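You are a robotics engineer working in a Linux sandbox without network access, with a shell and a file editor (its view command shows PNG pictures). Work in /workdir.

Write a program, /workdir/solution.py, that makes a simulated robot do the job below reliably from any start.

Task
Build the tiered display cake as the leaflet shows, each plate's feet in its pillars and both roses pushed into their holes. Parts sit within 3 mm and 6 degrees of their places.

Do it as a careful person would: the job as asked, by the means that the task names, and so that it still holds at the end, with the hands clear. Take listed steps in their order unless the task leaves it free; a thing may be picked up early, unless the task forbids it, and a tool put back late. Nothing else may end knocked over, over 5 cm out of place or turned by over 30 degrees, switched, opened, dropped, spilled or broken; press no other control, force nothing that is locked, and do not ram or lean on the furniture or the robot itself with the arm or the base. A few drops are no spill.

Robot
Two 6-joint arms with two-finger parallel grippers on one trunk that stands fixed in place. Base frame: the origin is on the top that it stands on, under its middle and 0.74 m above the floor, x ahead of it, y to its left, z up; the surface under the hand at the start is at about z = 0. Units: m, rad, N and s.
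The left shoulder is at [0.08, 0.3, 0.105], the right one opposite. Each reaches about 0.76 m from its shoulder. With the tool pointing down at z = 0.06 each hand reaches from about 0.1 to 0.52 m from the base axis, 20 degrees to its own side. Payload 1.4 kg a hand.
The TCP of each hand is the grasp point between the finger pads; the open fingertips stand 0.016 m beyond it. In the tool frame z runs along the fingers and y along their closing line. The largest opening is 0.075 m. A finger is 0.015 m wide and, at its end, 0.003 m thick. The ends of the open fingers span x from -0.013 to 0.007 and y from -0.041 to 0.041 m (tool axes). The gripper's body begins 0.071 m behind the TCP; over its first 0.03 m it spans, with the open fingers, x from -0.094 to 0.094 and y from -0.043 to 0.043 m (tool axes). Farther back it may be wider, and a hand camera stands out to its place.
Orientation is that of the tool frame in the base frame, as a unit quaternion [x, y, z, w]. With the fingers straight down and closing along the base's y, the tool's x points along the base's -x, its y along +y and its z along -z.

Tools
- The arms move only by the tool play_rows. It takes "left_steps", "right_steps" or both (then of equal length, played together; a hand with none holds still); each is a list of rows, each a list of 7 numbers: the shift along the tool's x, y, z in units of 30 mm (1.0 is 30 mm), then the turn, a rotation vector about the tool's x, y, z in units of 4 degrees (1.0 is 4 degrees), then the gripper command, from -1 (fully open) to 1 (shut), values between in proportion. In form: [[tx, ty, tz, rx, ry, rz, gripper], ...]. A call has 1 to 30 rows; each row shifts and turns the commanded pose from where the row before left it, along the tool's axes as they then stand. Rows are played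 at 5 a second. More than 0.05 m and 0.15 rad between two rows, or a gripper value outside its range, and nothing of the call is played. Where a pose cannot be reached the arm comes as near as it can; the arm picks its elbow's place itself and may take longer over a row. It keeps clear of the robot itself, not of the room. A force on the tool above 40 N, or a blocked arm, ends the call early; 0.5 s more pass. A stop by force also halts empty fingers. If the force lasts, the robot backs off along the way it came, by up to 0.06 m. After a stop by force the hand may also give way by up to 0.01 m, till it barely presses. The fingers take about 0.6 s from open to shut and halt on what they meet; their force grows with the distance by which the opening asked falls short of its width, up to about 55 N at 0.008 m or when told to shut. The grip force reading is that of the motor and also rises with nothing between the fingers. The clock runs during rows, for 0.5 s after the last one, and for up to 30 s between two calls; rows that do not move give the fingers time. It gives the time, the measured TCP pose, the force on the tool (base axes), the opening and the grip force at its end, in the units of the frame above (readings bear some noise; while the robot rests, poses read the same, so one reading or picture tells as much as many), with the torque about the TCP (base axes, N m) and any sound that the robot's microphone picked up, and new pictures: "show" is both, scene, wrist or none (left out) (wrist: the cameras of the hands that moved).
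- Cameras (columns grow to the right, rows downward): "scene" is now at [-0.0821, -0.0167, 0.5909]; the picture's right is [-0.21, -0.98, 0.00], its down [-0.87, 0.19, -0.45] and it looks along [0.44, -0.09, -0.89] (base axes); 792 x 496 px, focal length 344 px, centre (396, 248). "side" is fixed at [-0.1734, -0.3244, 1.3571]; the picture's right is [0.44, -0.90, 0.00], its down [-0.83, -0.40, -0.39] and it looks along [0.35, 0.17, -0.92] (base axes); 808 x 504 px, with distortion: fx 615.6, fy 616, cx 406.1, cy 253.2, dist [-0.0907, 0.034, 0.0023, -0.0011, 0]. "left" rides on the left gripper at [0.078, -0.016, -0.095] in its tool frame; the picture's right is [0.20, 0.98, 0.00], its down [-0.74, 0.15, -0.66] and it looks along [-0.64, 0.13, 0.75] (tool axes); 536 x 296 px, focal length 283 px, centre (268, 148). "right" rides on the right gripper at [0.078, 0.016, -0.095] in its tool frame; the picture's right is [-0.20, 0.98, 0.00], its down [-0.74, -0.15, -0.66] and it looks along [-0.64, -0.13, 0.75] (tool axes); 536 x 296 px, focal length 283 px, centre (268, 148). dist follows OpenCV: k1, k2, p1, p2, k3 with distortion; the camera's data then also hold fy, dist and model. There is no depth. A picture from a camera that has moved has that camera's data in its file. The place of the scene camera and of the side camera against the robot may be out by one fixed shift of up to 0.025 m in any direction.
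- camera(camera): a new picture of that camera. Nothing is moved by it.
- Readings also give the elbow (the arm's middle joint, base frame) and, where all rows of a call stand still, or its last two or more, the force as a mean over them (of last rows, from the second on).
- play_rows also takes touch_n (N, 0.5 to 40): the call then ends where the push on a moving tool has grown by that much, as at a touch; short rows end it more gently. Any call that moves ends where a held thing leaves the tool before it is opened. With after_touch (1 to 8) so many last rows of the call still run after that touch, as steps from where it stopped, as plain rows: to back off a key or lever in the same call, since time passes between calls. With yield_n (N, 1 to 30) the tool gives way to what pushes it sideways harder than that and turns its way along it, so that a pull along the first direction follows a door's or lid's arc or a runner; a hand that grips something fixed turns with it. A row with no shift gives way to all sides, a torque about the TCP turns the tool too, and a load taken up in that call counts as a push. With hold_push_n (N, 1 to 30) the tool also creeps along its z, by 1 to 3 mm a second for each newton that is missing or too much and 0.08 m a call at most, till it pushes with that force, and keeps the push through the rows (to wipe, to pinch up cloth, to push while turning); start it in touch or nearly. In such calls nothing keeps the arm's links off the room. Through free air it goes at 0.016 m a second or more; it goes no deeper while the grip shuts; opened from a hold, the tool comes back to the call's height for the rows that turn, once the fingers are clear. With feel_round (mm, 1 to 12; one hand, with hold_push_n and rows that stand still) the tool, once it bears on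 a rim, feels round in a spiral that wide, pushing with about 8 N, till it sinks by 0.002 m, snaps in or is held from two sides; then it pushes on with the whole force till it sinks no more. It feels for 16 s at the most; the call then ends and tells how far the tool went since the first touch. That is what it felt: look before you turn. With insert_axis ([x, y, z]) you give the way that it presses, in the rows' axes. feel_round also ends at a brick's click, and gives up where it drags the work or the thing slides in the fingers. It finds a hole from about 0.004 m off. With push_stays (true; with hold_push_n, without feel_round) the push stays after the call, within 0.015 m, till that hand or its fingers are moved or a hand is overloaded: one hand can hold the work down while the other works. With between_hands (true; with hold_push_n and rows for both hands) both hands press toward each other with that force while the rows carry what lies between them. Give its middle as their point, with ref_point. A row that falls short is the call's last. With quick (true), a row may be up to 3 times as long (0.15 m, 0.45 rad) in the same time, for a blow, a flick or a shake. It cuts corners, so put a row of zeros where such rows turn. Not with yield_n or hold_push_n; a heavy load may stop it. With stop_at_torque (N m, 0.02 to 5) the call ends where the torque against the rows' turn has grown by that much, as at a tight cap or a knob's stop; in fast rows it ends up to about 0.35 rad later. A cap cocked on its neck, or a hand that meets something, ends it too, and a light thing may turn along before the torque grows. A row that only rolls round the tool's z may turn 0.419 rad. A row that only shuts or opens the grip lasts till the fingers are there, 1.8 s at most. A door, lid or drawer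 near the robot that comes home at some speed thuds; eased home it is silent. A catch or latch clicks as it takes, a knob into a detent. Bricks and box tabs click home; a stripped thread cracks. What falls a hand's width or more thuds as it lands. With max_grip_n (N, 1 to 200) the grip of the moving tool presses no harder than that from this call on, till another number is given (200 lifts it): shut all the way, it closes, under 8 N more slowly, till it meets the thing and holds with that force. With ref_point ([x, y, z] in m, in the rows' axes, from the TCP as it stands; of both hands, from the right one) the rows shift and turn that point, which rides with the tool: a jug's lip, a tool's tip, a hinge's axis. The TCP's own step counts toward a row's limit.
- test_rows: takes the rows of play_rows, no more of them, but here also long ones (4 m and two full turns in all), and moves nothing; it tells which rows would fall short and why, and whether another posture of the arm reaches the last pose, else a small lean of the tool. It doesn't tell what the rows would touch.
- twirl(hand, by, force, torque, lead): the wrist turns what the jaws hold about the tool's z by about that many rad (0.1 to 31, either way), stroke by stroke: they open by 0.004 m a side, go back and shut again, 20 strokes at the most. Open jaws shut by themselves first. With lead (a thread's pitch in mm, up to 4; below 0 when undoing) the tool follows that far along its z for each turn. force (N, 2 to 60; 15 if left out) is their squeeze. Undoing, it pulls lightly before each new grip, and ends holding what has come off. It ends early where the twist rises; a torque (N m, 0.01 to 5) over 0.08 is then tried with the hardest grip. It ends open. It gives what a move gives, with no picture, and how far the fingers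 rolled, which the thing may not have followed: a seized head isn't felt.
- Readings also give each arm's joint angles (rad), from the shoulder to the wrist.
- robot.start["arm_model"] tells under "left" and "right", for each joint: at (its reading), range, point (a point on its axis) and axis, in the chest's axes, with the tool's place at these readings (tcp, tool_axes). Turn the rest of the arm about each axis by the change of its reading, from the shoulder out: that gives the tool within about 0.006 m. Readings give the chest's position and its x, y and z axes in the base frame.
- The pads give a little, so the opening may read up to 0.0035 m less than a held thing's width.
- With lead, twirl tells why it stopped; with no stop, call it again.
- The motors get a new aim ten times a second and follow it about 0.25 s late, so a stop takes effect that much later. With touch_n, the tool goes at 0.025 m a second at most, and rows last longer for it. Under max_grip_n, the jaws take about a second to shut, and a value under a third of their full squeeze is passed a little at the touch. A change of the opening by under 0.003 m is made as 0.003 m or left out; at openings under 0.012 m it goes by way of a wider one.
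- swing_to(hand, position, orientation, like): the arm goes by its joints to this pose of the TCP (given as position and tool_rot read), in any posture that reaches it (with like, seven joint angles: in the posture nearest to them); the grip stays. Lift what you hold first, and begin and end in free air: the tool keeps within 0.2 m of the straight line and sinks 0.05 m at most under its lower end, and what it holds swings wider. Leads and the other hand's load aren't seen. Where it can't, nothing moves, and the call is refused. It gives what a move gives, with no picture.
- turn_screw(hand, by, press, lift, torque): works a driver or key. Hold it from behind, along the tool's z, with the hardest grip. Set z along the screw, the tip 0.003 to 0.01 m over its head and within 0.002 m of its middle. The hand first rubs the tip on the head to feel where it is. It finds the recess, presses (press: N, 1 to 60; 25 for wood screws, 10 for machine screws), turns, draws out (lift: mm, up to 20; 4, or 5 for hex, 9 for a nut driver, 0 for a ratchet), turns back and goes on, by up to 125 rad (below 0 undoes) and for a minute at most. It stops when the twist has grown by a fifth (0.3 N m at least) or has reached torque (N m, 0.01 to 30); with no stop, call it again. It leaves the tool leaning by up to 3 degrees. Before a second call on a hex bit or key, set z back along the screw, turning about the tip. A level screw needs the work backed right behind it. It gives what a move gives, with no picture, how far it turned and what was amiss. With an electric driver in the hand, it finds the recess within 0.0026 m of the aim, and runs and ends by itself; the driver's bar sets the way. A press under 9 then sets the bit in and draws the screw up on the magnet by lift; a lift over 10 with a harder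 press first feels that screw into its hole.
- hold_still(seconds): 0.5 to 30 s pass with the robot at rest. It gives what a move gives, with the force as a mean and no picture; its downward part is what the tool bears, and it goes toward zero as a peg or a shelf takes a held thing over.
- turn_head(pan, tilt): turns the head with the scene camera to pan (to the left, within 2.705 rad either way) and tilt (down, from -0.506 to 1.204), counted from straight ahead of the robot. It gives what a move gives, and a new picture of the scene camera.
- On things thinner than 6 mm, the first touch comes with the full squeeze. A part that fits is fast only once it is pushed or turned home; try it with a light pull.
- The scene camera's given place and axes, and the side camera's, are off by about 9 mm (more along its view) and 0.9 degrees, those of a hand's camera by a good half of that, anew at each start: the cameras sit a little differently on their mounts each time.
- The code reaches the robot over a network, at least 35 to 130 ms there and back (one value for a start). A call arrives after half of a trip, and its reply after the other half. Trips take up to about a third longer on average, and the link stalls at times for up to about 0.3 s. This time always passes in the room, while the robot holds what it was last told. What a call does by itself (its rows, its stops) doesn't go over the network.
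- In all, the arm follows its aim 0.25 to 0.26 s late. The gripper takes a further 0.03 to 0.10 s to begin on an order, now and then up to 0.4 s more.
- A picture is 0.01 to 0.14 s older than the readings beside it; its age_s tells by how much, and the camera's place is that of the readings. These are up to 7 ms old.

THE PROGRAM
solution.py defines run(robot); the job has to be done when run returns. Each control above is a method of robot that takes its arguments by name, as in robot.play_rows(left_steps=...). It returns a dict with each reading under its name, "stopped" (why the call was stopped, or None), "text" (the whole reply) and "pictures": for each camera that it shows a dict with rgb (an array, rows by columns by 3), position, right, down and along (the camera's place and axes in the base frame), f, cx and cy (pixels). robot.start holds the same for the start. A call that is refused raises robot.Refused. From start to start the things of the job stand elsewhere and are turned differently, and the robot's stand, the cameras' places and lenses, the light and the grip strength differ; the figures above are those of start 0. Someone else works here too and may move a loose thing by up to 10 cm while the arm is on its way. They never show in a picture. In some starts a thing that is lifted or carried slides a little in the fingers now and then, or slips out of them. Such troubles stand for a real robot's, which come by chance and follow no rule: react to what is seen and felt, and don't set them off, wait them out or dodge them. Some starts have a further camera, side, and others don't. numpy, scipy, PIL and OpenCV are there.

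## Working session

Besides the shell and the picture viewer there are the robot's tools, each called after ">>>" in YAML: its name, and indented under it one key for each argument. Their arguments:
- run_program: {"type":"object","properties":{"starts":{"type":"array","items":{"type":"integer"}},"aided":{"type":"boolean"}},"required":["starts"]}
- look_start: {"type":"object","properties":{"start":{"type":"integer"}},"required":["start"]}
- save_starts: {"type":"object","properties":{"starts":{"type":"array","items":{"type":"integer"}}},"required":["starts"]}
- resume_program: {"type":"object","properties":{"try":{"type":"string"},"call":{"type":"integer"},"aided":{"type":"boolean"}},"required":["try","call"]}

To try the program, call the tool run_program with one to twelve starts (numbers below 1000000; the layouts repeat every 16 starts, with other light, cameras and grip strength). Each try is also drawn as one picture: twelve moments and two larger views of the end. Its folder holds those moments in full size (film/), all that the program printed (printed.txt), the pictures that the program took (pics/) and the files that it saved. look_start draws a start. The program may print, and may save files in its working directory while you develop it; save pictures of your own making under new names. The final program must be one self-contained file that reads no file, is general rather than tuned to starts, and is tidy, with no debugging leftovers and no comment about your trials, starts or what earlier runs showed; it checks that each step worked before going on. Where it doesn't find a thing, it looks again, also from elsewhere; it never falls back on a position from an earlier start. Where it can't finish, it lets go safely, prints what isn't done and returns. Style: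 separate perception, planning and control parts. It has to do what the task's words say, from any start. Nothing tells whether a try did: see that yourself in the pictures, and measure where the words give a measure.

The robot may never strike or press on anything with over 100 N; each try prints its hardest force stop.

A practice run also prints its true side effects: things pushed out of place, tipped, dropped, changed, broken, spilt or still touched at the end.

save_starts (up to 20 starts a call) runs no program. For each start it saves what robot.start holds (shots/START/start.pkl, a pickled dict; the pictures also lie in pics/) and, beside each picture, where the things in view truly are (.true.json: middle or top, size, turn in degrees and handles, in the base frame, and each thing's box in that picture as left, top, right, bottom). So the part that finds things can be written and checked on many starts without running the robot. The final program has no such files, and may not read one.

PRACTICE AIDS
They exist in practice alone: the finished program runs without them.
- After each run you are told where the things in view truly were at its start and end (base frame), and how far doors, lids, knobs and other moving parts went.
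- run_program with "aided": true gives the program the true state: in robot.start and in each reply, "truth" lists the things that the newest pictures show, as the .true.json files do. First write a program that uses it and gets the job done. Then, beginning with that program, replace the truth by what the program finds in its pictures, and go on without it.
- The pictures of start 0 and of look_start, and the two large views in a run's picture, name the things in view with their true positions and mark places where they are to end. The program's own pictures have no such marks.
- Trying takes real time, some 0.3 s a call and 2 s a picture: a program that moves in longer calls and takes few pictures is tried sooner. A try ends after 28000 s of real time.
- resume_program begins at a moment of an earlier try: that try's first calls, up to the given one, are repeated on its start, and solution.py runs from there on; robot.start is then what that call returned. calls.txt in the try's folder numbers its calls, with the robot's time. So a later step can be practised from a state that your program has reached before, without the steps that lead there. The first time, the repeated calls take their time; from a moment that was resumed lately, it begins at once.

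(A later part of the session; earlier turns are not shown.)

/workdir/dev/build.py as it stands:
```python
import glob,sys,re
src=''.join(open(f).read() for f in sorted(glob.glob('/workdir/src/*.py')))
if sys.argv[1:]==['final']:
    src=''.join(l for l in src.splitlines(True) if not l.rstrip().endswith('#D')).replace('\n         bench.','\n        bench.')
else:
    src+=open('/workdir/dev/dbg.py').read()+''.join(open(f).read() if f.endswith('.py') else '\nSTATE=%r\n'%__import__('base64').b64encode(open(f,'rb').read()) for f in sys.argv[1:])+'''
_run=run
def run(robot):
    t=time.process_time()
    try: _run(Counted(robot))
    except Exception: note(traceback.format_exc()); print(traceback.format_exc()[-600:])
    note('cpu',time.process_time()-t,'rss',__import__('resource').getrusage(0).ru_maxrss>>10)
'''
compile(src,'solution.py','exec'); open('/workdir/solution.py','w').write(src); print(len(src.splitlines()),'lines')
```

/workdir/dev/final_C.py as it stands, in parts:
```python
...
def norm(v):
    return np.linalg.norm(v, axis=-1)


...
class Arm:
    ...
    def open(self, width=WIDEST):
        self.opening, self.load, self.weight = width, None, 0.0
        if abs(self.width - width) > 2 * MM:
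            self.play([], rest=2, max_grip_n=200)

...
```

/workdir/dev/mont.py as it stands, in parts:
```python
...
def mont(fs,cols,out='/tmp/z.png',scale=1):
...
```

>>> run_program:
  starts: [86,87,88,89,90,91,92,93,94,95]

```text
start 86: the program ran to its end; ended at 1188 s after 597 calls; force stops 0; side effects: none; picture: runs/051_start86/film.png
truly, at the start (base frame, m): middle cake tier middle [0.29, -0.45, 0.063], turned -90.0 degrees; top cake tier middle [0.455, -0.455, 0.06], turned -90.0 degrees; tall pillar middle [0.134, 0.028, 0.032], turned 113.0 degrees; short pillar middle [0.333, 0.308, 0.009], turned -151.0 degrees; tall pillar middle [0.413, 0.137, 0.032], turned -141.0 degrees; short pillar middle [0.195, -0.033, 0.009], turned 25.0 degrees; tall pillar middle [0.296, 0.268, 0.011], turned 175.0 degrees; short pillar middle [0.197, 0.098, 0.009], turned 174.0 degrees; tall pillar middle [0.118, 0.205, 0.032], turned -74.0 degrees; short pillar middle [0.407, -0.017, 0.009], turned -52.0 degrees; pink sugar rose middle [0.202, 0.17, 0.019], turned -132.0 degrees; red sugar rose middle [0.397, 0.065, 0.019], turned -177.0 degrees; bottom cake tier middle [0.31, -0.2, 0.032], turned -90.0 degrees; leaflet middle [0.566, 0.125, 0.133], turned -94.0 degrees
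truly, at the end (base frame, m): middle cake tier middle [0.311, -0.201, 0.135], turned -90.0 degrees; top cake tier middle [0.31, -0.2, 0.22], turned -90.0 degrees; tall pillar middle [0.347, -0.163, 0.083], turned 83.0 degrees; short pillar middle [0.332, -0.222, 0.176], turned -8.0 degrees; tall pillar middle [0.273, -0.237, 0.083], turned -101.0 degrees; short pillar middle [0.333, -0.179, 0.176], turned -17.0 degrees; tall pillar middle [0.273, -0.164, 0.083], turned -26.0 degrees; short pillar middle [0.289, -0.178, 0.176], turned -20.0 degrees; tall pillar middle [0.347, -0.237, 0.083], turned 175.0 degrees; short pillar middle [0.288, -0.222, 0.176], turned 143.0 degrees; pink sugar rose middle [0.31, -0.2, 0.07], turned -153.0 degrees; red sugar rose middle [0.309, -0.2, 0.25], turned 164.0 degrees; bottom cake tier middle [0.31, -0.2, 0.032], turned -90.0 degrees; leaflet middle [0.566, 0.125, 0.133], turned -94.0 degrees

start 87: the program ran to its end; ended at 1347 s after 688 calls; force stops 0; side effects: none; picture: runs/051_start87/film.png
truly, at the start (base frame, m): middle cake tier middle [0.29, -0.3, 0.063], turned -90.0 degrees; top cake tier middle [0.455, -0.305, 0.06], turned -90.0 degrees; tall pillar middle [0.421, 0.132, 0.032], turned 97.0 degrees; short pillar middle [0.201, 0.188, 0.009], turned 178.0 degrees; tall pillar middle [0.156, 0.184, 0.032], turned -37.0 degrees; short pillar middle [0.148, 0.28, 0.009], turned -130.0 degrees; tall pillar middle [0.421, 0.295, 0.011], turned -104.0 degrees; short pillar middle [0.438, 0.342, 0.009], turned 163.0 degrees; tall pillar middle [0.425, 0.201, 0.032], turned 160.0 degrees; short pillar middle [0.168, 0.109, 0.009], turned -86.0 degrees; red sugar rose middle [0.406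, 0.269, 0.013], turned -156.0 degrees; leaflet middle [0.59, 0.172, 0.133], turned -84.0 degrees; bottom cake tier middle [0.31, -0.05, 0.032], turned -90.0 degrees
truly, at the end (base frame, m): middle cake tier middle [0.31, -0.05, 0.135], turned -91.0 degrees; top cake tier middle [0.311, -0.049, 0.22], turned -90.0 degrees; tall pillar middle [0.347, -0.087, 0.083], turned 71.0 degrees; short pillar middle [0.289, -0.072, 0.176], turned 0.0 degrees; tall pillar middle [0.274, -0.087, 0.083], turned -76.0 degrees; short pillar middle [0.332, -0.072, 0.176], turned -20.0 degrees; tall pillar middle [0.273, -0.013, 0.083], turned -124.0 degrees; short pillar middle [0.289, -0.028, 0.176], turned -5.0 degrees; tall pillar middle [0.347, -0.013, 0.083], turned 72.0 degrees; short pillar middle [0.332, -0.028, 0.176], turned -10.0 degrees; red sugar rose middle [0.311, -0.049, 0.25], turned 16.0 degrees; bottom cake tier middle [0.31, -0.05, 0.032], turned -90.0 degrees; leaflet middle [0.59, 0.172, 0.133], turned -84.0 degrees

start 88: the program ran to its end; ended at 1353 s after 709 calls; force stops 0; side effects: none; picture: runs/051_start88/film.png
truly, at the start (base frame, m): middle cake tier middle [0.29, -0.4, 0.063], turned -90.0 degrees; top cake tier middle [0.455, -0.405, 0.06], turned -90.0 degrees; tall pillar middle [0.192, 0.196, 0.032], turned -58.0 degrees; short pillar middle [0.254, 0.291, 0.009], turned -20.0 degrees; tall pillar middle [0.144, 0.233, 0.011], turned 94.0 degrees; short pillar middle [0.158, 0.122, 0.009], turned -30.0 degrees; tall pillar middle [0.346, 0.377, 0.032], turned -79.0 degrees; short pillar middle [0.33, -0.007, 0.009], turned -95.0 degrees; tall pillar middle [0.457, -0.194, 0.032], turned 80.0 degrees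; short pillar middle [0.417, 0.017, 0.009], turned 30.0 degrees; pink sugar rose middle [0.402, 0.314, 0.019], turned -77.0 degrees; red sugar rose middle [0.424, 0.242, 0.019], turned -108.0 degrees; bottom cake tier middle [0.31, -0.15, 0.032], turned -90.0 degrees; leaflet middle [0.578, 0.122, 0.133], turned -93.0 degrees
truly, at the end (base frame, m): middle cake tier middle [0.309, -0.15, 0.135], turned -90.0 degrees; top cake tier middle [0.311, -0.15, 0.22], turned -90.0 degrees; tall pillar middle [0.273, -0.113, 0.083], turned -18.0 degrees; short pillar middle [0.288, -0.172, 0.176], turned 74.0 degrees; tall pillar middle [0.273, -0.187, 0.083], turned 1.0 degrees; short pillar middle [0.332, -0.172, 0.176], turned -29.0 degrees; tall pillar middle [0.346, -0.187, 0.083], turned 142.0 degrees; short pillar middle [0.288, -0.128, 0.176], turned 36.0 degrees; tall pillar middle [0.346, -0.113, 0.083], turned 150.0 degrees; short pillar middle [0.332, -0.128, 0.176], turned -10.0 degrees; pink sugar rose middle [0.31, -0.15, 0.07], turned 122.0 degrees; red sugar rose middle [0.311, -0.15, 0.25], turned -98.0 degrees; bottom cake tier middle [0.31, -0.15, 0.032], turned -90.0 degrees; leaflet middle [0.578, 0.122, 0.133], turned -93.0 degrees
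short pillar: the right hand cannot get to it

start 89: the program ran to its end; ended at 1587 s after 806 calls; force stops 0; side effects: none; picture: runs/051_start89/film.png
truly, at the start (base frame, m): middle cake tier middle [0.29, -0.4, 0.063], turned -90.0 degrees; top cake tier middle [0.455, -0.405, 0.06], turned -90.0 degrees; tall pillar middle [0.175, 0.045, 0.032], turned 180.0 degrees; short pillar middle [0.146, 0.144, 0.009], turned -144.0 degrees; tall pillar middle [0.142, 0.318, 0.032], turned -71.0 degrees; short pillar middle [0.423, 0.197, 0.009], turned 47.0 degrees; tall pillar middle [0.13, 0.214, 0.032], turned -20.0 degrees; short pillar middle [0.415, 0.023, 0.009], turned -79.0 degrees; tall pillar middle [0.501, -0.098, 0.032], turned -47.0 degrees; short pillar middle [0.297, 0.312, 0.009], turned 115.0 degrees; pink sugar rose middle [0.41, 0.119, 0.019], turned -94.0 degrees; red sugar rose middle [0.518, -0.304, 0.019], turned 54.0 degrees; bottom cake tier middle [0.31, -0.15, 0.032], turned -90.0 degrees; leaflet middle [0.587, 0.151, 0.133], turned -96.0 degrees
truly, at the end (base frame, m): middle cake tier middle [0.31, -0.151, 0.135], turned -90.0 degrees; top cake tier middle [0.311, -0.15, 0.22], turned -91.0 degrees; tall pillar middle [0.347, -0.114, 0.083], turned -152.0 degrees; short pillar middle [0.332, -0.173, 0.176], turned 27.0 degrees; tall pillar middle [0.347, -0.187, 0.083], turned 29.0 degrees; short pillar middle [0.332, -0.129, 0.176], turned -11.0 degrees; tall pillar middle [0.273, -0.114, 0.083], turned -119.0 degrees; short pillar middle [0.288, -0.128, 0.176], turned -180.0 degrees; tall pillar middle [0.273, -0.187, 0.083], turned 53.0 degrees; short pillar middle [0.288, -0.173, 0.176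], turned 21.0 degrees; pink sugar rose middle [0.31, -0.15, 0.07], turned -75.0 degrees; red sugar rose middle [0.31, -0.15, 0.25], turned 94.0 degrees; bottom cake tier middle [0.31, -0.15, 0.032], turned -90.0 degrees; leaflet middle [0.587, 0.151, 0.133], turned -96.0 degrees
tall pillar: there is no way to its seat

start 90: the program ran to its end; ended at 1286 s after 655 calls; force stops 0; side effects: none; picture: runs/051_start90/film.png
truly, at the start (base frame, m): middle cake tier middle [0.29, -0.3, 0.063], turned -90.0 degrees; top cake tier middle [0.455, -0.305, 0.06], turned -90.0 degrees; tall pillar middle [0.103, 0.061, 0.032], turned -42.0 degrees; short pillar middle [0.154, 0.433, 0.009], turned 15.0 degrees; tall pillar middle [0.408, 0.108, 0.011], turned -92.0 degrees; short pillar middle [0.203, 0.266, 0.009], turned 4.0 degrees; tall pillar middle [0.247, 0.08, 0.011], turned 126.0 degrees; short pillar middle [0.231, 0.144, 0.009], turned -39.0 degrees; tall pillar middle [0.398, 0.38, 0.032], turned -130.0 degrees; short pillar middle [0.316, 0.41, 0.009], turned -170.0 degrees; pink sugar rose middle [0.42, 0.166, 0.019], turned 85.0 degrees; red sugar rose middle [0.175, 0.161, 0.019], turned 126.0 degrees; leaflet middle [0.561, 0.204, 0.133], turned -89.0 degrees; bottom cake tier middle [0.31, -0.05, 0.032], turned -90.0 degrees
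truly, at the end (base frame, m): middle cake tier middle [0.309, -0.049, 0.135], turned -90.0 degrees; top cake tier middle [0.31, -0.049, 0.22], turned -90.0 degrees; tall pillar middle [0.346, -0.087, 0.083], turned -102.0 degrees; short pillar middle [0.287, -0.028, 0.176], turned -16.0 degrees; tall pillar middle [0.273, -0.086, 0.083], turned -79.0 degrees; short pillar middle [0.331, -0.071, 0.176], turned -21.0 degrees; tall pillar middle [0.273, -0.013, 0.083], turned -91.0 degrees; short pillar middle [0.331, -0.028, 0.176], turned -19.0 degrees; tall pillar middle [0.347, -0.013, 0.083], turned 140.0 degrees; short pillar middle [0.287, -0.072, 0.176], turned 33.0 degrees; pink sugar rose middle [0.31, -0.05, 0.07], turned -78.0 degrees; red sugar rose middle [0.31, -0.049, 0.25], turned 107.0 degrees; leaflet middle [0.561, 0.204, 0.133], turned -89.0 degrees; bottom cake tier middle [0.31, -0.05, 0.032], turned -90.0 degrees
pink rose: two pictures of it do not agree

start 91: the program ran to its end; ended at 1253 s after 636 calls; force stops 0; side effects: none; picture: runs/051_start91/film.png
truly, at the start (base frame, m): middle cake tier middle [0.29, -0.3, 0.063], turned -90.0 degrees; top cake tier middle [0.455, -0.305, 0.06], turned -90.0 degrees; tall pillar middle [0.424, 0.193, 0.032], turned 142.0 degrees; short pillar middle [0.479, 0.415, 0.009], turned -136.0 degrees; tall pillar middle [0.396, 0.136, 0.032], turned 122.0 degrees; short pillar middle [0.164, 0.08, 0.009], turned -171.0 degrees; tall pillar middle [0.189, 0.405, 0.032], turned -1.0 degrees; short pillar middle [0.363, 0.448, 0.009], turned 176.0 degrees; tall pillar middle [0.234, 0.269, 0.032], turned 133.0 degrees; short pillar middle [0.39, 0.265, 0.009],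 turned 119.0 degrees; pink sugar rose middle [0.419, 0.328, 0.019], turned -34.0 degrees; red sugar rose middle [0.134, 0.002, 0.019], turned -139.0 degrees; leaflet middle [0.582, 0.143, 0.133], turned -82.0 degrees; bottom cake tier middle [0.31, -0.05, 0.032], turned -90.0 degrees
truly, at the end (base frame, m): middle cake tier middle [0.311, -0.049, 0.135], turned -90.0 degrees; top cake tier middle [0.311, -0.05, 0.22], turned -90.0 degrees; tall pillar middle [0.347, -0.013, 0.083], turned 52.0 degrees; short pillar middle [0.333, -0.028, 0.176], turned -20.0 degrees; tall pillar middle [0.273, -0.086, 0.083], turned 68.0 degrees; short pillar middle [0.289, -0.071, 0.176], turned 165.0 degrees; tall pillar middle [0.347, -0.086, 0.083], turned -66.0 degrees; short pillar middle [0.333, -0.071, 0.176], turned -1.0 degrees; tall pillar middle [0.273, -0.013, 0.083], turned 3.0 degrees; short pillar middle [0.289, -0.027, 0.176], turned 63.0 degrees; red sugar rose middle [0.311, -0.051, 0.25], turned -133.0 degrees; bottom cake tier middle [0.31, -0.05, 0.032], turned -90.0 degrees; leaflet middle [0.582, 0.143, 0.133], turned -82.0 degrees

start 92: the program ran to its end; ended at 1356 s after 723 calls; force stops 0; side effects: none; picture: runs/051_start92/film.png
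truly, at the start (base frame, m): middle cake tier middle [0.29, -0.4, 0.063], turned -90.0 degrees; top cake tier middle [0.455, -0.405, 0.06], turned -90.0 degrees; tall pillar middle [0.177, 0.099, 0.032], turned 41.0 degrees; short pillar middle [0.413, 0.035, 0.009], turned 2.0 degrees; tall pillar middle [0.433, 0.097, 0.032], turned 116.0 degrees; short pillar middle [0.399, 0.332, 0.009], turned 68.0 degrees; tall pillar middle [0.108, 0.193, 0.032], turned 130.0 degrees; short pillar middle [0.177, 0.289, 0.009], turned -144.0 degrees; tall pillar middle [0.425, 0.224, 0.032], turned -166.0 degrees; short pillar middle [0.248, 0.34, 0.009], turned -46.0 degrees; pink sugar rose middle [0.207, 0.074, 0.019], turned -172.0 degrees; red sugar rose middle [0.412, 0.169, 0.019], turned -172.0 degrees; bottom cake tier middle [0.31, -0.15, 0.032], turned -90.0 degrees; leaflet middle [0.594, 0.126, 0.133], turned -90.0 degrees
truly, at the end (base frame, m): middle cake tier middle [0.31, -0.149, 0.135], turned -90.0 degrees; top cake tier middle [0.312, -0.149, 0.22], turned -90.0 degrees; tall pillar middle [0.347, -0.113, 0.083], turned 91.0 degrees; short pillar middle [0.289, -0.127, 0.176], turned 53.0 degrees; tall pillar middle [0.273, -0.186, 0.083], turned 155.0 degrees; short pillar middle [0.333, -0.171, 0.176], turned -21.0 degrees; tall pillar middle [0.347, -0.186, 0.083], turned 61.0 degrees; short pillar middle [0.289, -0.171, 0.176], turned 34.0 degrees; tall pillar middle [0.273, -0.113, 0.083], turned 104.0 degrees; short pillar middle [0.333, -0.127, 0.176], turned -29.0 degrees; pink sugar rose middle [0.31, -0.149, 0.07], turned 22.0 degrees; red sugar rose middle [0.311, -0.149, 0.25], turned -173.0 degrees; bottom cake tier middle [0.31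, -0.15, 0.032], turned -90.0 degrees; leaflet middle [0.594, 0.126, 0.133], turned -90.0 degrees
tall pillar: it does not go into its seat
tall pillar: it does not go into its seat

start 93: the program ran to its end; ended at 1278 s after 645 calls; force stops 0; side effects: none; picture: runs/051_start93/film.png
truly, at the start (base frame, m): middle cake tier middle [0.29, -0.4, 0.063], turned -90.0 degrees; top cake tier middle [0.455, -0.405, 0.06], turned -90.0 degrees; tall pillar middle [0.292, 0.308, 0.032], turned -88.0 degrees; short pillar middle [0.294, -0.025, 0.013], turned -137.0 degrees; tall pillar middle [0.405, 0.099, 0.032], turned -67.0 degrees; short pillar middle [0.178, 0.062, 0.009], turned 165.0 degrees; tall pillar middle [0.123, 0.162, 0.032], turned 77.0 degrees; short pillar middle [0.123, 0.094, 0.009], turned 19.0 degrees; tall pillar middle [0.116, -0.093, 0.032], turned -153.0 degrees; short pillar middle [0.153, -0.024, 0.009], turned 154.0 degrees; pink sugar rose middle [0.398, 0.187, 0.016], turned -116.0 degrees; red sugar rose middle [0.407, 0.335, 0.019], turned 42.0 degrees; bottom cake tier middle [0.31, -0.15, 0.032], turned -90.0 degrees; leaflet middle [0.568, 0.028, 0.133], turned -85.0 degrees
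truly, at the end (base frame, m): middle cake tier middle [0.311, -0.149, 0.135], turned -90.0 degrees; top cake tier middle [0.31, -0.15, 0.22], turned -89.0 degrees; tall pillar middle [0.274, -0.187, 0.083], turned 132.0 degrees; short pillar middle [0.289, -0.128, 0.176], turned -121.0 degrees; tall pillar middle [0.274, -0.113, 0.083], turned 172.0 degrees; short pillar middle [0.289, -0.171, 0.176], turned -17.0 degrees; tall pillar middle [0.347, -0.113, 0.083], turned 68.0 degrees; short pillar middle [0.333, -0.127, 0.176], turned -20.0 degrees; tall pillar middle [0.347, -0.186, 0.083], turned 156.0 degrees; short pillar middle [0.333, -0.171, 0.176], turned 130.0 degrees; pink sugar rose middle [0.31, -0.151, 0.07], turned -155.0 degrees; red sugar rose middle [0.31, -0.15, 0.25], turned -17.0 degrees; bottom cake tier middle [0.31, -0.15, 0.032], turned -90.0 degrees

start 94: the program ran to its end; ended at 1582 s after 774 calls; force stops 0; side effects: none; picture: runs/051_start94/film.png
truly, at the start (base frame, m): middle cake tier middle [0.29, -0.45, 0.063], turned -90.0 degrees; top cake tier middle [0.455, -0.455, 0.06], turned -90.0 degrees; tall pillar middle [0.406, 0.132, 0.032], turned 111.0 degrees; short pillar middle [0.392, 0.0, 0.009], turned 6.0 degrees; tall pillar middle [0.358, 0.305, 0.032], turned -71.0 degrees; short pillar middle [0.214, 0.304, 0.009], turned -42.0 degrees; tall pillar middle [0.422, 0.212, 0.032], turned 127.0 degrees; short pillar middle [0.084, -0.061, 0.009], turned -113.0 degrees; tall pillar middle [0.44, 0.05, 0.032], turned -46.0 degrees; short pillar middle [0.486, -0.156, 0.009], turned -104.0 degrees; pink sugar rose middle [0.197, 0.212, 0.019], turned -26.0 degrees; red sugar rose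 middle [0.482, -0.23, 0.019], turned 84.0 degrees; bottom cake tier middle [0.31, -0.2, 0.032], turned -90.0 degrees; leaflet middle [0.581, 0.108, 0.133], turned -86.0 degrees
truly, at the end (base frame, m): middle cake tier middle [0.309, -0.199, 0.135], turned -90.0 degrees; top cake tier middle [0.31, -0.198, 0.22], turned -90.0 degrees; tall pillar middle [0.273, -0.163, 0.083], turned 108.0 degrees; short pillar middle [0.288, -0.176, 0.176], turned -22.0 degrees; tall pillar middle [0.347, -0.236, 0.083], turned -173.0 degrees; short pillar middle [0.332, -0.176, 0.176], turned -8.0 degrees; tall pillar middle [0.347, -0.163, 0.083], turned 52.0 degrees; short pillar middle [0.332, -0.22, 0.176], turned -99.0 degrees; tall pillar middle [0.273, -0.236, 0.083], turned -38.0 degrees; short pillar middle [0.288, -0.221, 0.176], turned -170.0 degrees; pink sugar rose middle [0.31, -0.2, 0.07], turned -74.0 degrees; red sugar rose middle [0.309, -0.198, 0.25], turned 33.0 degrees; bottom cake tier middle [0.31, -0.2, 0.032], turned -90.0 degrees; leaflet middle [0.581, 0.108, 0.133], turned -86.0 degrees
pink rose: it is no longer where it was
pink rose: the pictures do not show how it lies in the hand
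pink rose: the pictures do not show how it lies in the hand

start 95: the program ran to its end; ended at 1398 s after 703 calls; force stops 0; side effects: none; picture: runs/051_start95/film.png
truly, at the start (base frame, m): middle cake tier middle [0.29, -0.4, 0.063], turned -90.0 degrees; top cake tier middle [0.455, -0.405, 0.06], turned -90.0 degrees; tall pillar middle [0.205, 0.119, 0.011], turned 102.0 degrees; short pillar middle [0.38, 0.308, 0.009], turned -92.0 degrees; tall pillar middle [0.414, 0.123, 0.011], turned -85.0 degrees; short pillar middle [0.116, 0.059, 0.009], turned -57.0 degrees; tall pillar middle [0.424, 0.101, 0.032], turned 42.0 degrees; short pillar middle [0.391, 0.041, 0.009], turned 108.0 degrees; tall pillar middle [0.123, 0.142, 0.032], turned -78.0 degrees; short pillar middle [0.383, 0.2, 0.009], turned -46.0 degrees; pink sugar rose middle [0.416, 0.187, 0.013], turned 114.0 degrees; red sugar rose middle [0.41, 0.262, 0.019], turned -169.0 degrees; bottom cake tier middle [0.31, -0.15, 0.032], turned -90.0 degrees; leaflet middle [0.577, 0.167, 0.133], turned -83.0 degrees
truly, at the end (base frame, m): middle cake tier middle [0.31, -0.151, 0.135], turned -90.0 degrees; top cake tier middle [0.31, -0.151, 0.22], turned -90.0 degrees; tall pillar middle [0.347, -0.114, 0.083], turned -118.0 degrees; short pillar middle [0.332, -0.129, 0.176], turned -30.0 degrees; tall pillar middle [0.273, -0.114, 0.083], turned -159.0 degrees; short pillar middle [0.332, -0.173, 0.176], turned -131.0 degrees; tall pillar middle [0.273, -0.187, 0.083], turned 107.0 degrees; short pillar middle [0.288, -0.173, 0.176], turned 49.0 degrees; tall pillar middle [0.347, -0.187, 0.083], turned -149.0 degrees; short pillar middle [0.288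, -0.13, 0.176], turned 149.0 degrees; pink sugar rose middle [0.31, -0.15, 0.07], turned -145.0 degrees; red sugar rose middle [0.31, -0.151, 0.25], turned -168.0 degrees; bottom cake tier middle [0.31, -0.15, 0.032], turned -90.0 degrees; leaflet middle [0.577, 0.167, 0.133], turned -83.0 degrees
short pillar: it is no longer where it was
red rose: a straight move of the left arm leaves its reach
```

```bash
cd /workdir; ls runs/051_start87 runs/051_start87/film; ls runs/051_start87/pics | grep -c png; ls runs/051_start87/pics | sed -n 1,12p; cat dev/mont.py; sed -n 70,130p runs/051_start87/calls.txt | cut -c1-90
```

```text
runs/051_start87:
calls.txt
film
film.png
pics
printed.txt
solution.py

runs/051_start87/film:
00_0s.png
01_36s.png
02_102s.png
03_160s.png
04_208s.png
05_328s.png
06_457s.png
07_690s.png
08_813s.png
09_955s.png
10_1160s.png
11_1347s.png
168
000_left.json
000_left.png
000_right.json
000_right.png
000_scene.json
000_scene.png
000_side.json
000_side.png
003_scene.json
003_scene.png
009_left.json
009_left.png
import sys
from PIL import Image,ImageDraw
def mont(fs,cols,out='/tmp/z.png',scale=1):
    ims=[Image.open(f).convert('RGB') if isinstance(f,str) else Image.fromarray(f) for f in fs]
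    ims=[i.resize((int(i.width*scale),int(i.height*scale)),Image.LANCZOS) for i in ims]
    w=max(i.width for i in ims);h=max(i.height for i in ims)
    W=Image.new('RGB',(w*cols,h*((len(ims)+cols-1)//cols)))
    for k,i in enumerate(ims):
        if isinstance(fs[k],str): ImageDraw.Draw(i).text((2,2),fs[k].split('/')[-1],fill=(255,255,0))
        W.paste(i,(k%cols*w,k//cols*h))
    W.save(out)
if __name__=='__main__': mont(sys.argv[3:],int(sys.argv[1]),scale=float(sys.argv[2]))
70 187.3 s camera
71 194.7 s play_rows
72 194.8 s camera
73 197.6 s play_rows
74 199.9 s play_rows
75 200.9 s play_rows
76 201.0 s camera
77 202.5 s play_rows
78 203.9 s play_rows
79 205.9 s play_rows
80 208.1 s play_rows
81 215.2 s play_rows
82 216.2 s play_rows
83 216.3 s camera
84 223.6 s play_rows
85 225.0 s play_rows
86 225.2 s camera
87 232.5 s play_rows
88 234.5 s play_rows
89 235.3 s swing_to
90 235.4 s camera
91 237.1 s play_rows
92 238.4 s play_rows
93 238.5 s camera
94 238.6 s camera
95 240.3 s play_rows
96 241.3 s play_rows
97 242.3 s play_rows
98 243.3 s play_rows
99 245.3 s play_rows
100 246.8 s play_rows
101 248.2 s play_rows
102 249.6 s play_rows
103 251.0 s play_rows
104 252.4 s play_rows
105 254.8 s play_rows
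106 256.0 s play_rows
107 258.2 s play_rows
108 258.4 s camera
109 258.5 s camera
110 263.0 s play_rows
111 264.2 s play_rows
112 264.3 s camera
113 278.8 s play_rows
114 279.6 s swing_to
115 283.0 s play_rows
116 283.1 s camera
117 285.4 s play_rows
118 290.6 s play_rows
119 294.4 s play_rows
120 295.5 s play_rows
121 296.5 s play_rows
122 297.5 s play_rows
123 298.5 s play_rows
124 298.6 s camera
125 300.1 s play_rows
126 301.1 s play_rows
127 302.3 s play_rows
128 303.7 s play_rows
129 304.7 s play_rows
130 305.7 s play_rows
```

View /workdir/runs/051_start87/film.png

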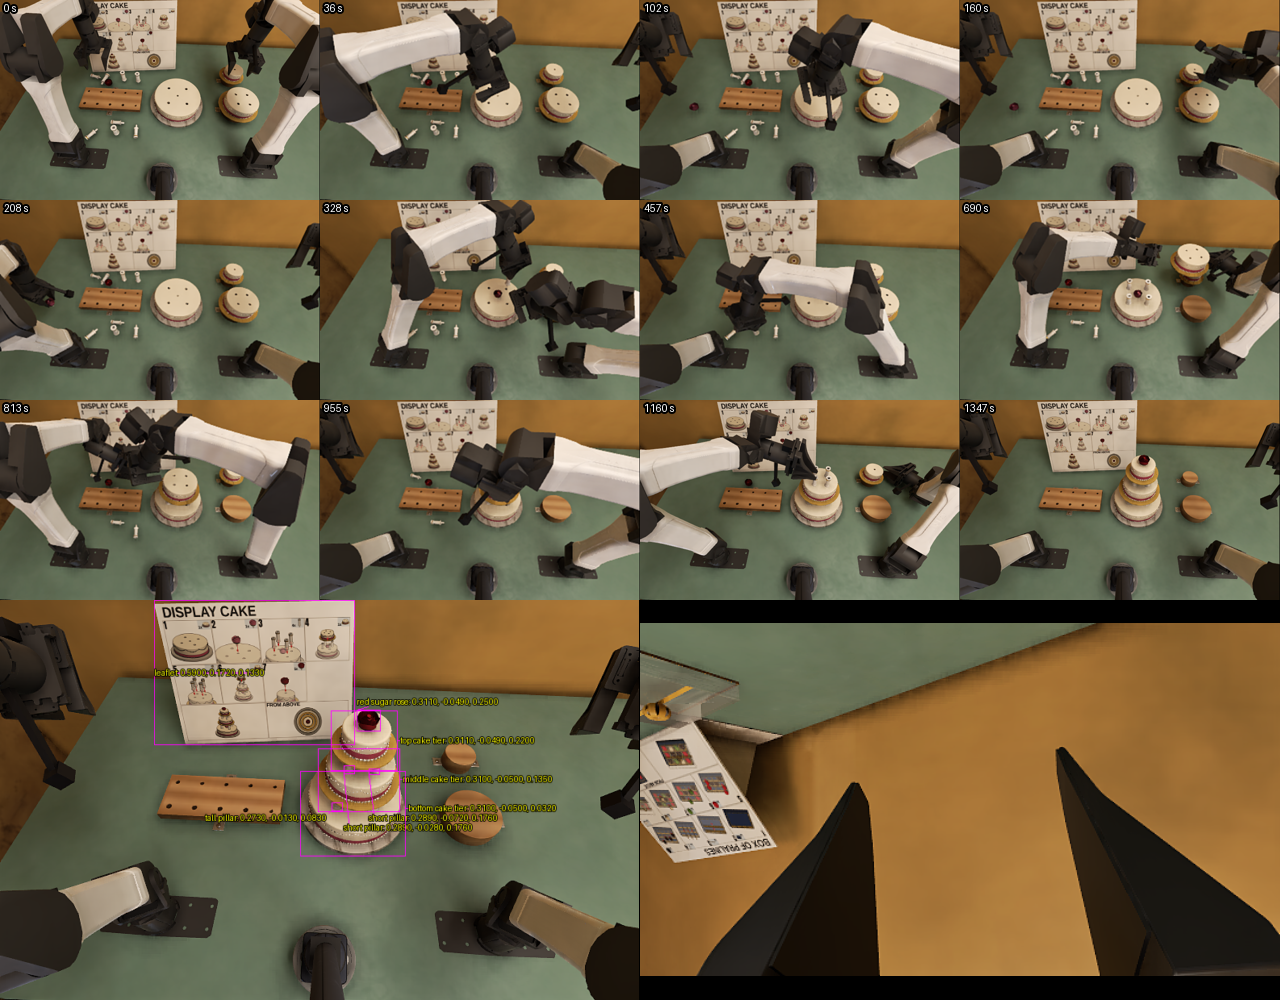

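```bash
cd /workdir && cat > /tmp/side.py <<'EOF'
import json,glob,sys,numpy as np,cv2
sys.path.insert(0,'/workdir/dev')
from mont import mont
ims=[]
for run,y0 in (('051_start87',-.05),('051_start91',-.05),('051_start90',-.05)):
    P=np.array([.31,y0,.07]); got=[]
    for f in sorted(glob.glob(f'/workdir/runs/{run}/pics/*.json'),key=lambda f:int(f.split('/')[-1].split('_')[0])):
        if 'true' in f or 'scene' in f or 'side' in f: continue
        j=json.load(open(f)); k=int(f.split('/')[-1].split('_')[0])
        if k<90: continue
        try: e=np.array(j['position']); R=np.c_[j['right'],j['down'],j['along']]
        except KeyError: print(j); raise
        l=(P-e)@R; d=np.linalg.norm(l)
        if l[2]<=0: continue
        u=j['f']*l[:2]/l[2]+[j['cx'],j['cy']]
        el=np.degrees(np.arcsin((e-P)[2]/d))
        if 30<u[0]<506 and 20<u[1]<276 and el<24 and d<.33: got.append((k,f,u,el))
    print(run,[(g[0],round(g[3])) for g in got])
    for k,f,u,el in got[-5:]:
        im=cv2.imread(f.replace('.json','.png'))[...,::-1].copy()
        im=cv2.resize(cv2.getRectSubPix(im,(130,130),tuple(map(float,u))),None,fx=3,fy=3,interpolation=cv2.INTER_CUBIC)
        cv2.putText(im,f'{run[-2:]} {k}',(4,16),0,.5,(255,255,0)); ims.append(im)
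mont(ims,5)
EOF
python3 /tmp/side.py
```

```text
051_start87 [(110, 12), (114, 12), (118, 12), (134, 12), (174, 19), (178, 19), (184, 19), (219, 19), (223, 19), (229, 19), (263, 18), (267, 18), (273, 18), (325, 3), (328, 16), (331, 16), (335, 16), (336, -3), (341, 16), (342, -4), (347, 16), (348, 4), (399, 14), (406, 14), (413, 14), (436, 5), (448, 5)]
051_start91 [(116, 14), (119, 17), (123, 17), (139, 17), (169, 19), (174, 19), (181, 19), (206, 20), (212, 20), (221, 20), (228, 20), (254, 16), (260, 16), (266, 16), (289, 17), (298, 17), (305, 17), (370, 20), (374, 20), (380, 20), (482, 20), (644, 6)]
051_start90 [(155, 14), (157, 11), (160, 11), (173, 11), (204, 21), (210, 21), (216, 21), (242, 20), (245, 20), (253, 20), (349, 17), (351, 18), (354, 18), (355, -1), (357, 18), (358, 1), (363, 18), (364, 0), (371, 18), (376, 17), (433, 7), (439, 7), (446, 7), (453, 7)]
```

View /tmp/z.png

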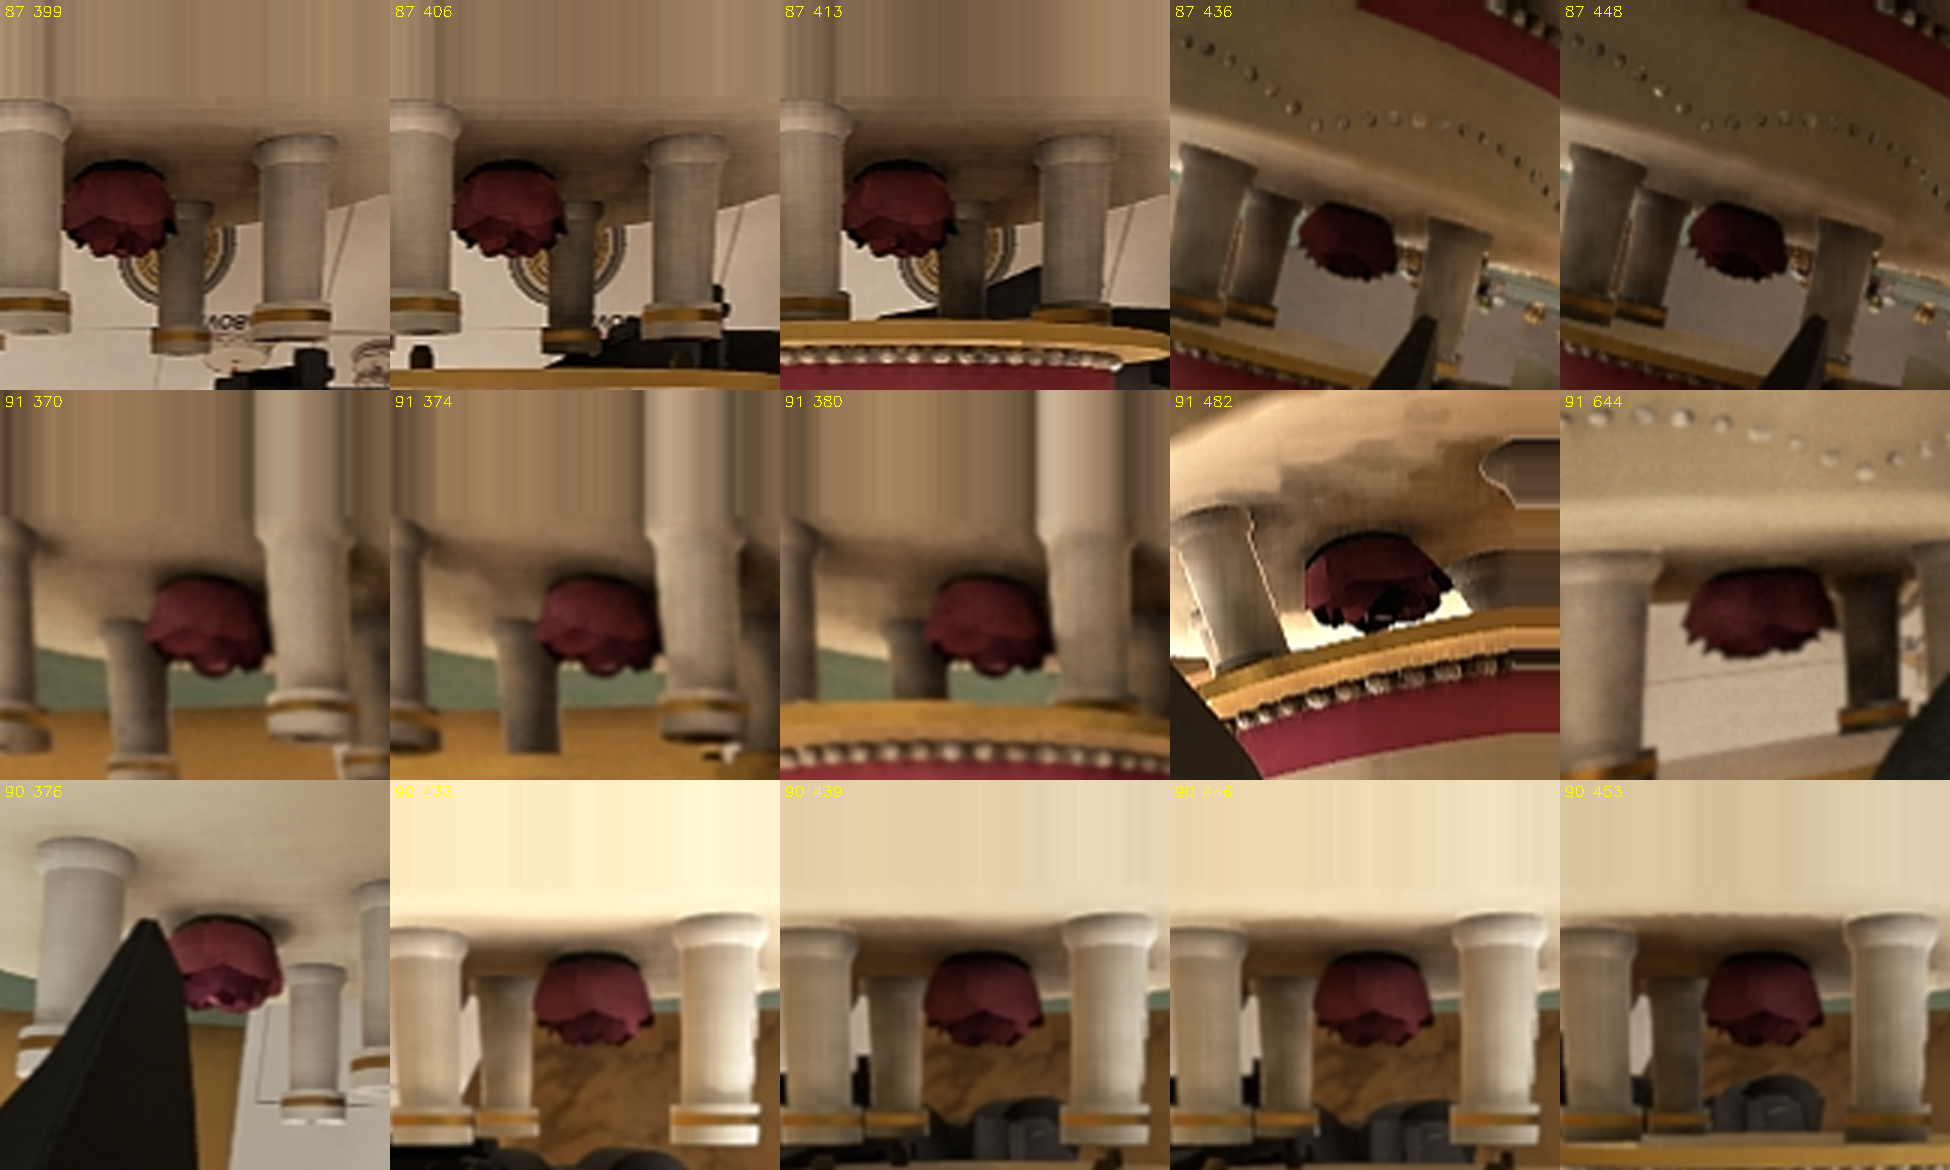

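```bash
cd /workdir && ls runs/051_start92/pics/*.png | sed 's/.*\///;s/.png//' | sort -n | awk -F_ '$1>100 && $1<400' | tr '\n' ' '
```

```text
113_left 116_right 118_right 125_right 126_left 139_right 142_left 145_left 151_left 152_right 156_left 157_right 172_left 173_right 178_right 180_right 188_right 199_right 201_left 205_left 206_right 213_left 214_right 221_scene 223_left 225_right 227_left 231_left 232_right 234_left 235_right 242_scene 244_left 246_right 248_left 254_left 255_right 264_left 265_right 267_left 272_right 275_right 285_right 287_left 295_left 296_right 302_left 303_right 306_left 310_right 316_right 330_right 332_left 338_left 339_right 344_left 345_right 347_left 350_left 354_left 369_left 372_right 377_right 378_left 384_right 385_left 389_right 396_scene 
```

```bash
cd /workdir && P=runs/051_start92/pics; python3 dev/mont.py 3 1.15 $P/199_right.png $P/201_left.png $P/205_left.png $P/213_left.png $P/214_right.png $P/225_right.png $P/227_left.png $P/234_left.png $P/235_right.png $P/248_left.png $P/254_left.png $P/255_right.png; sed -n 205,222p runs/051_start92/calls.txt
```

```text
205 400.4 s play_rows
206 401.6 s play_rows
207 403.9 s play_rows
208 404.0 s camera
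209 409.1 s play_rows
210 409.1 s camera
211 411.8 s play_rows
212 411.8 s camera
213 417.0 s play_rows
214 417.0 s camera
215 418.9 s play_rows
216 419.9 s play_rows
217 421.0 s play_rows
218 422.0 s play_rows
219 422.9 s play_rows
220 423.0 s camera
221 423.0 s camera
222 425.3 s play_rows
```

View /tmp/z.png

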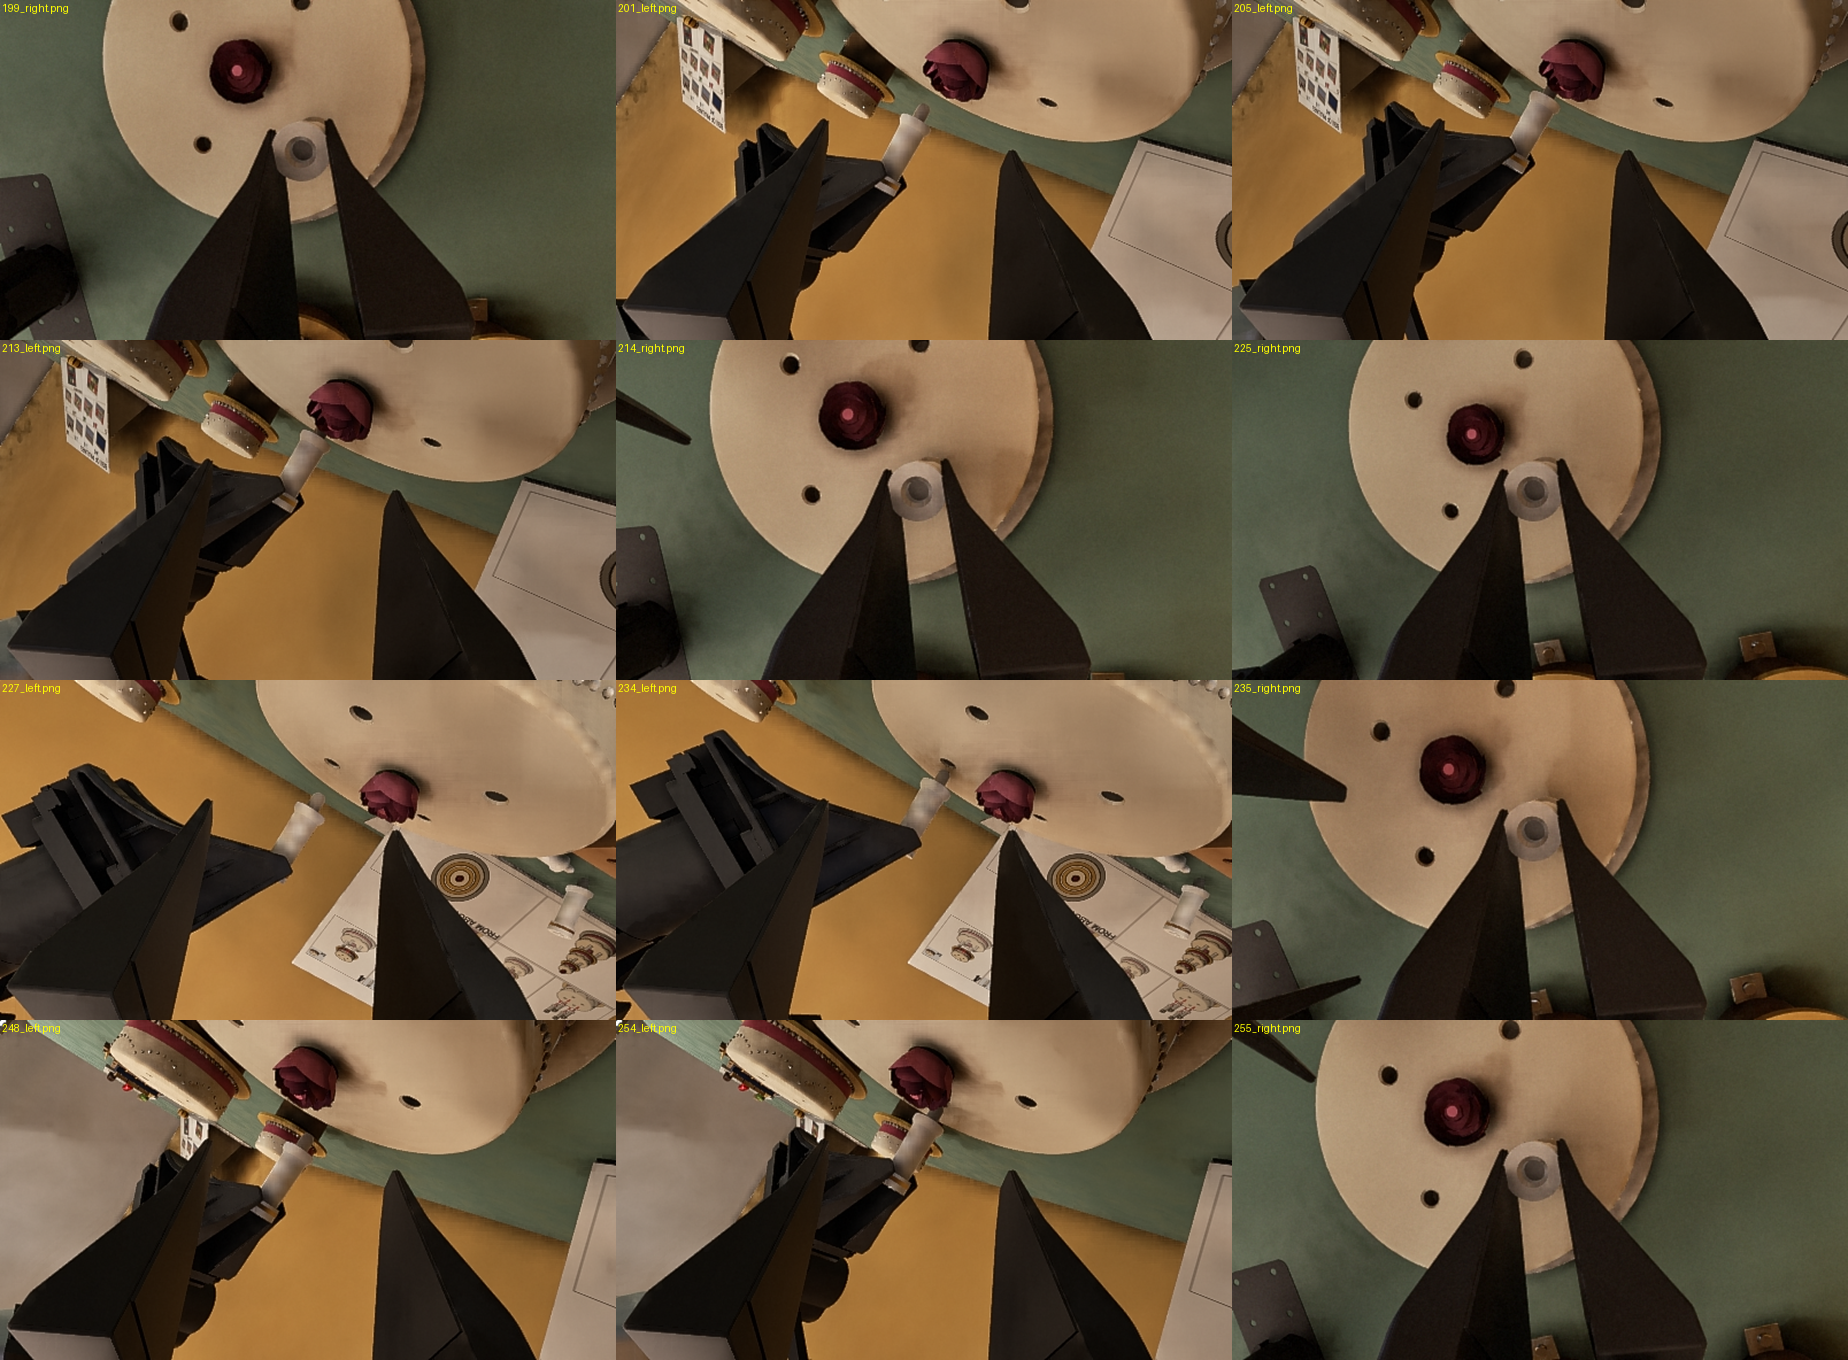

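```bash
cd /workdir && python3 dev/build.py; df -h /workdir | tail -1
```

```text
2515 lines
/dev/vda        252G  6.8G   75G   9% /
```

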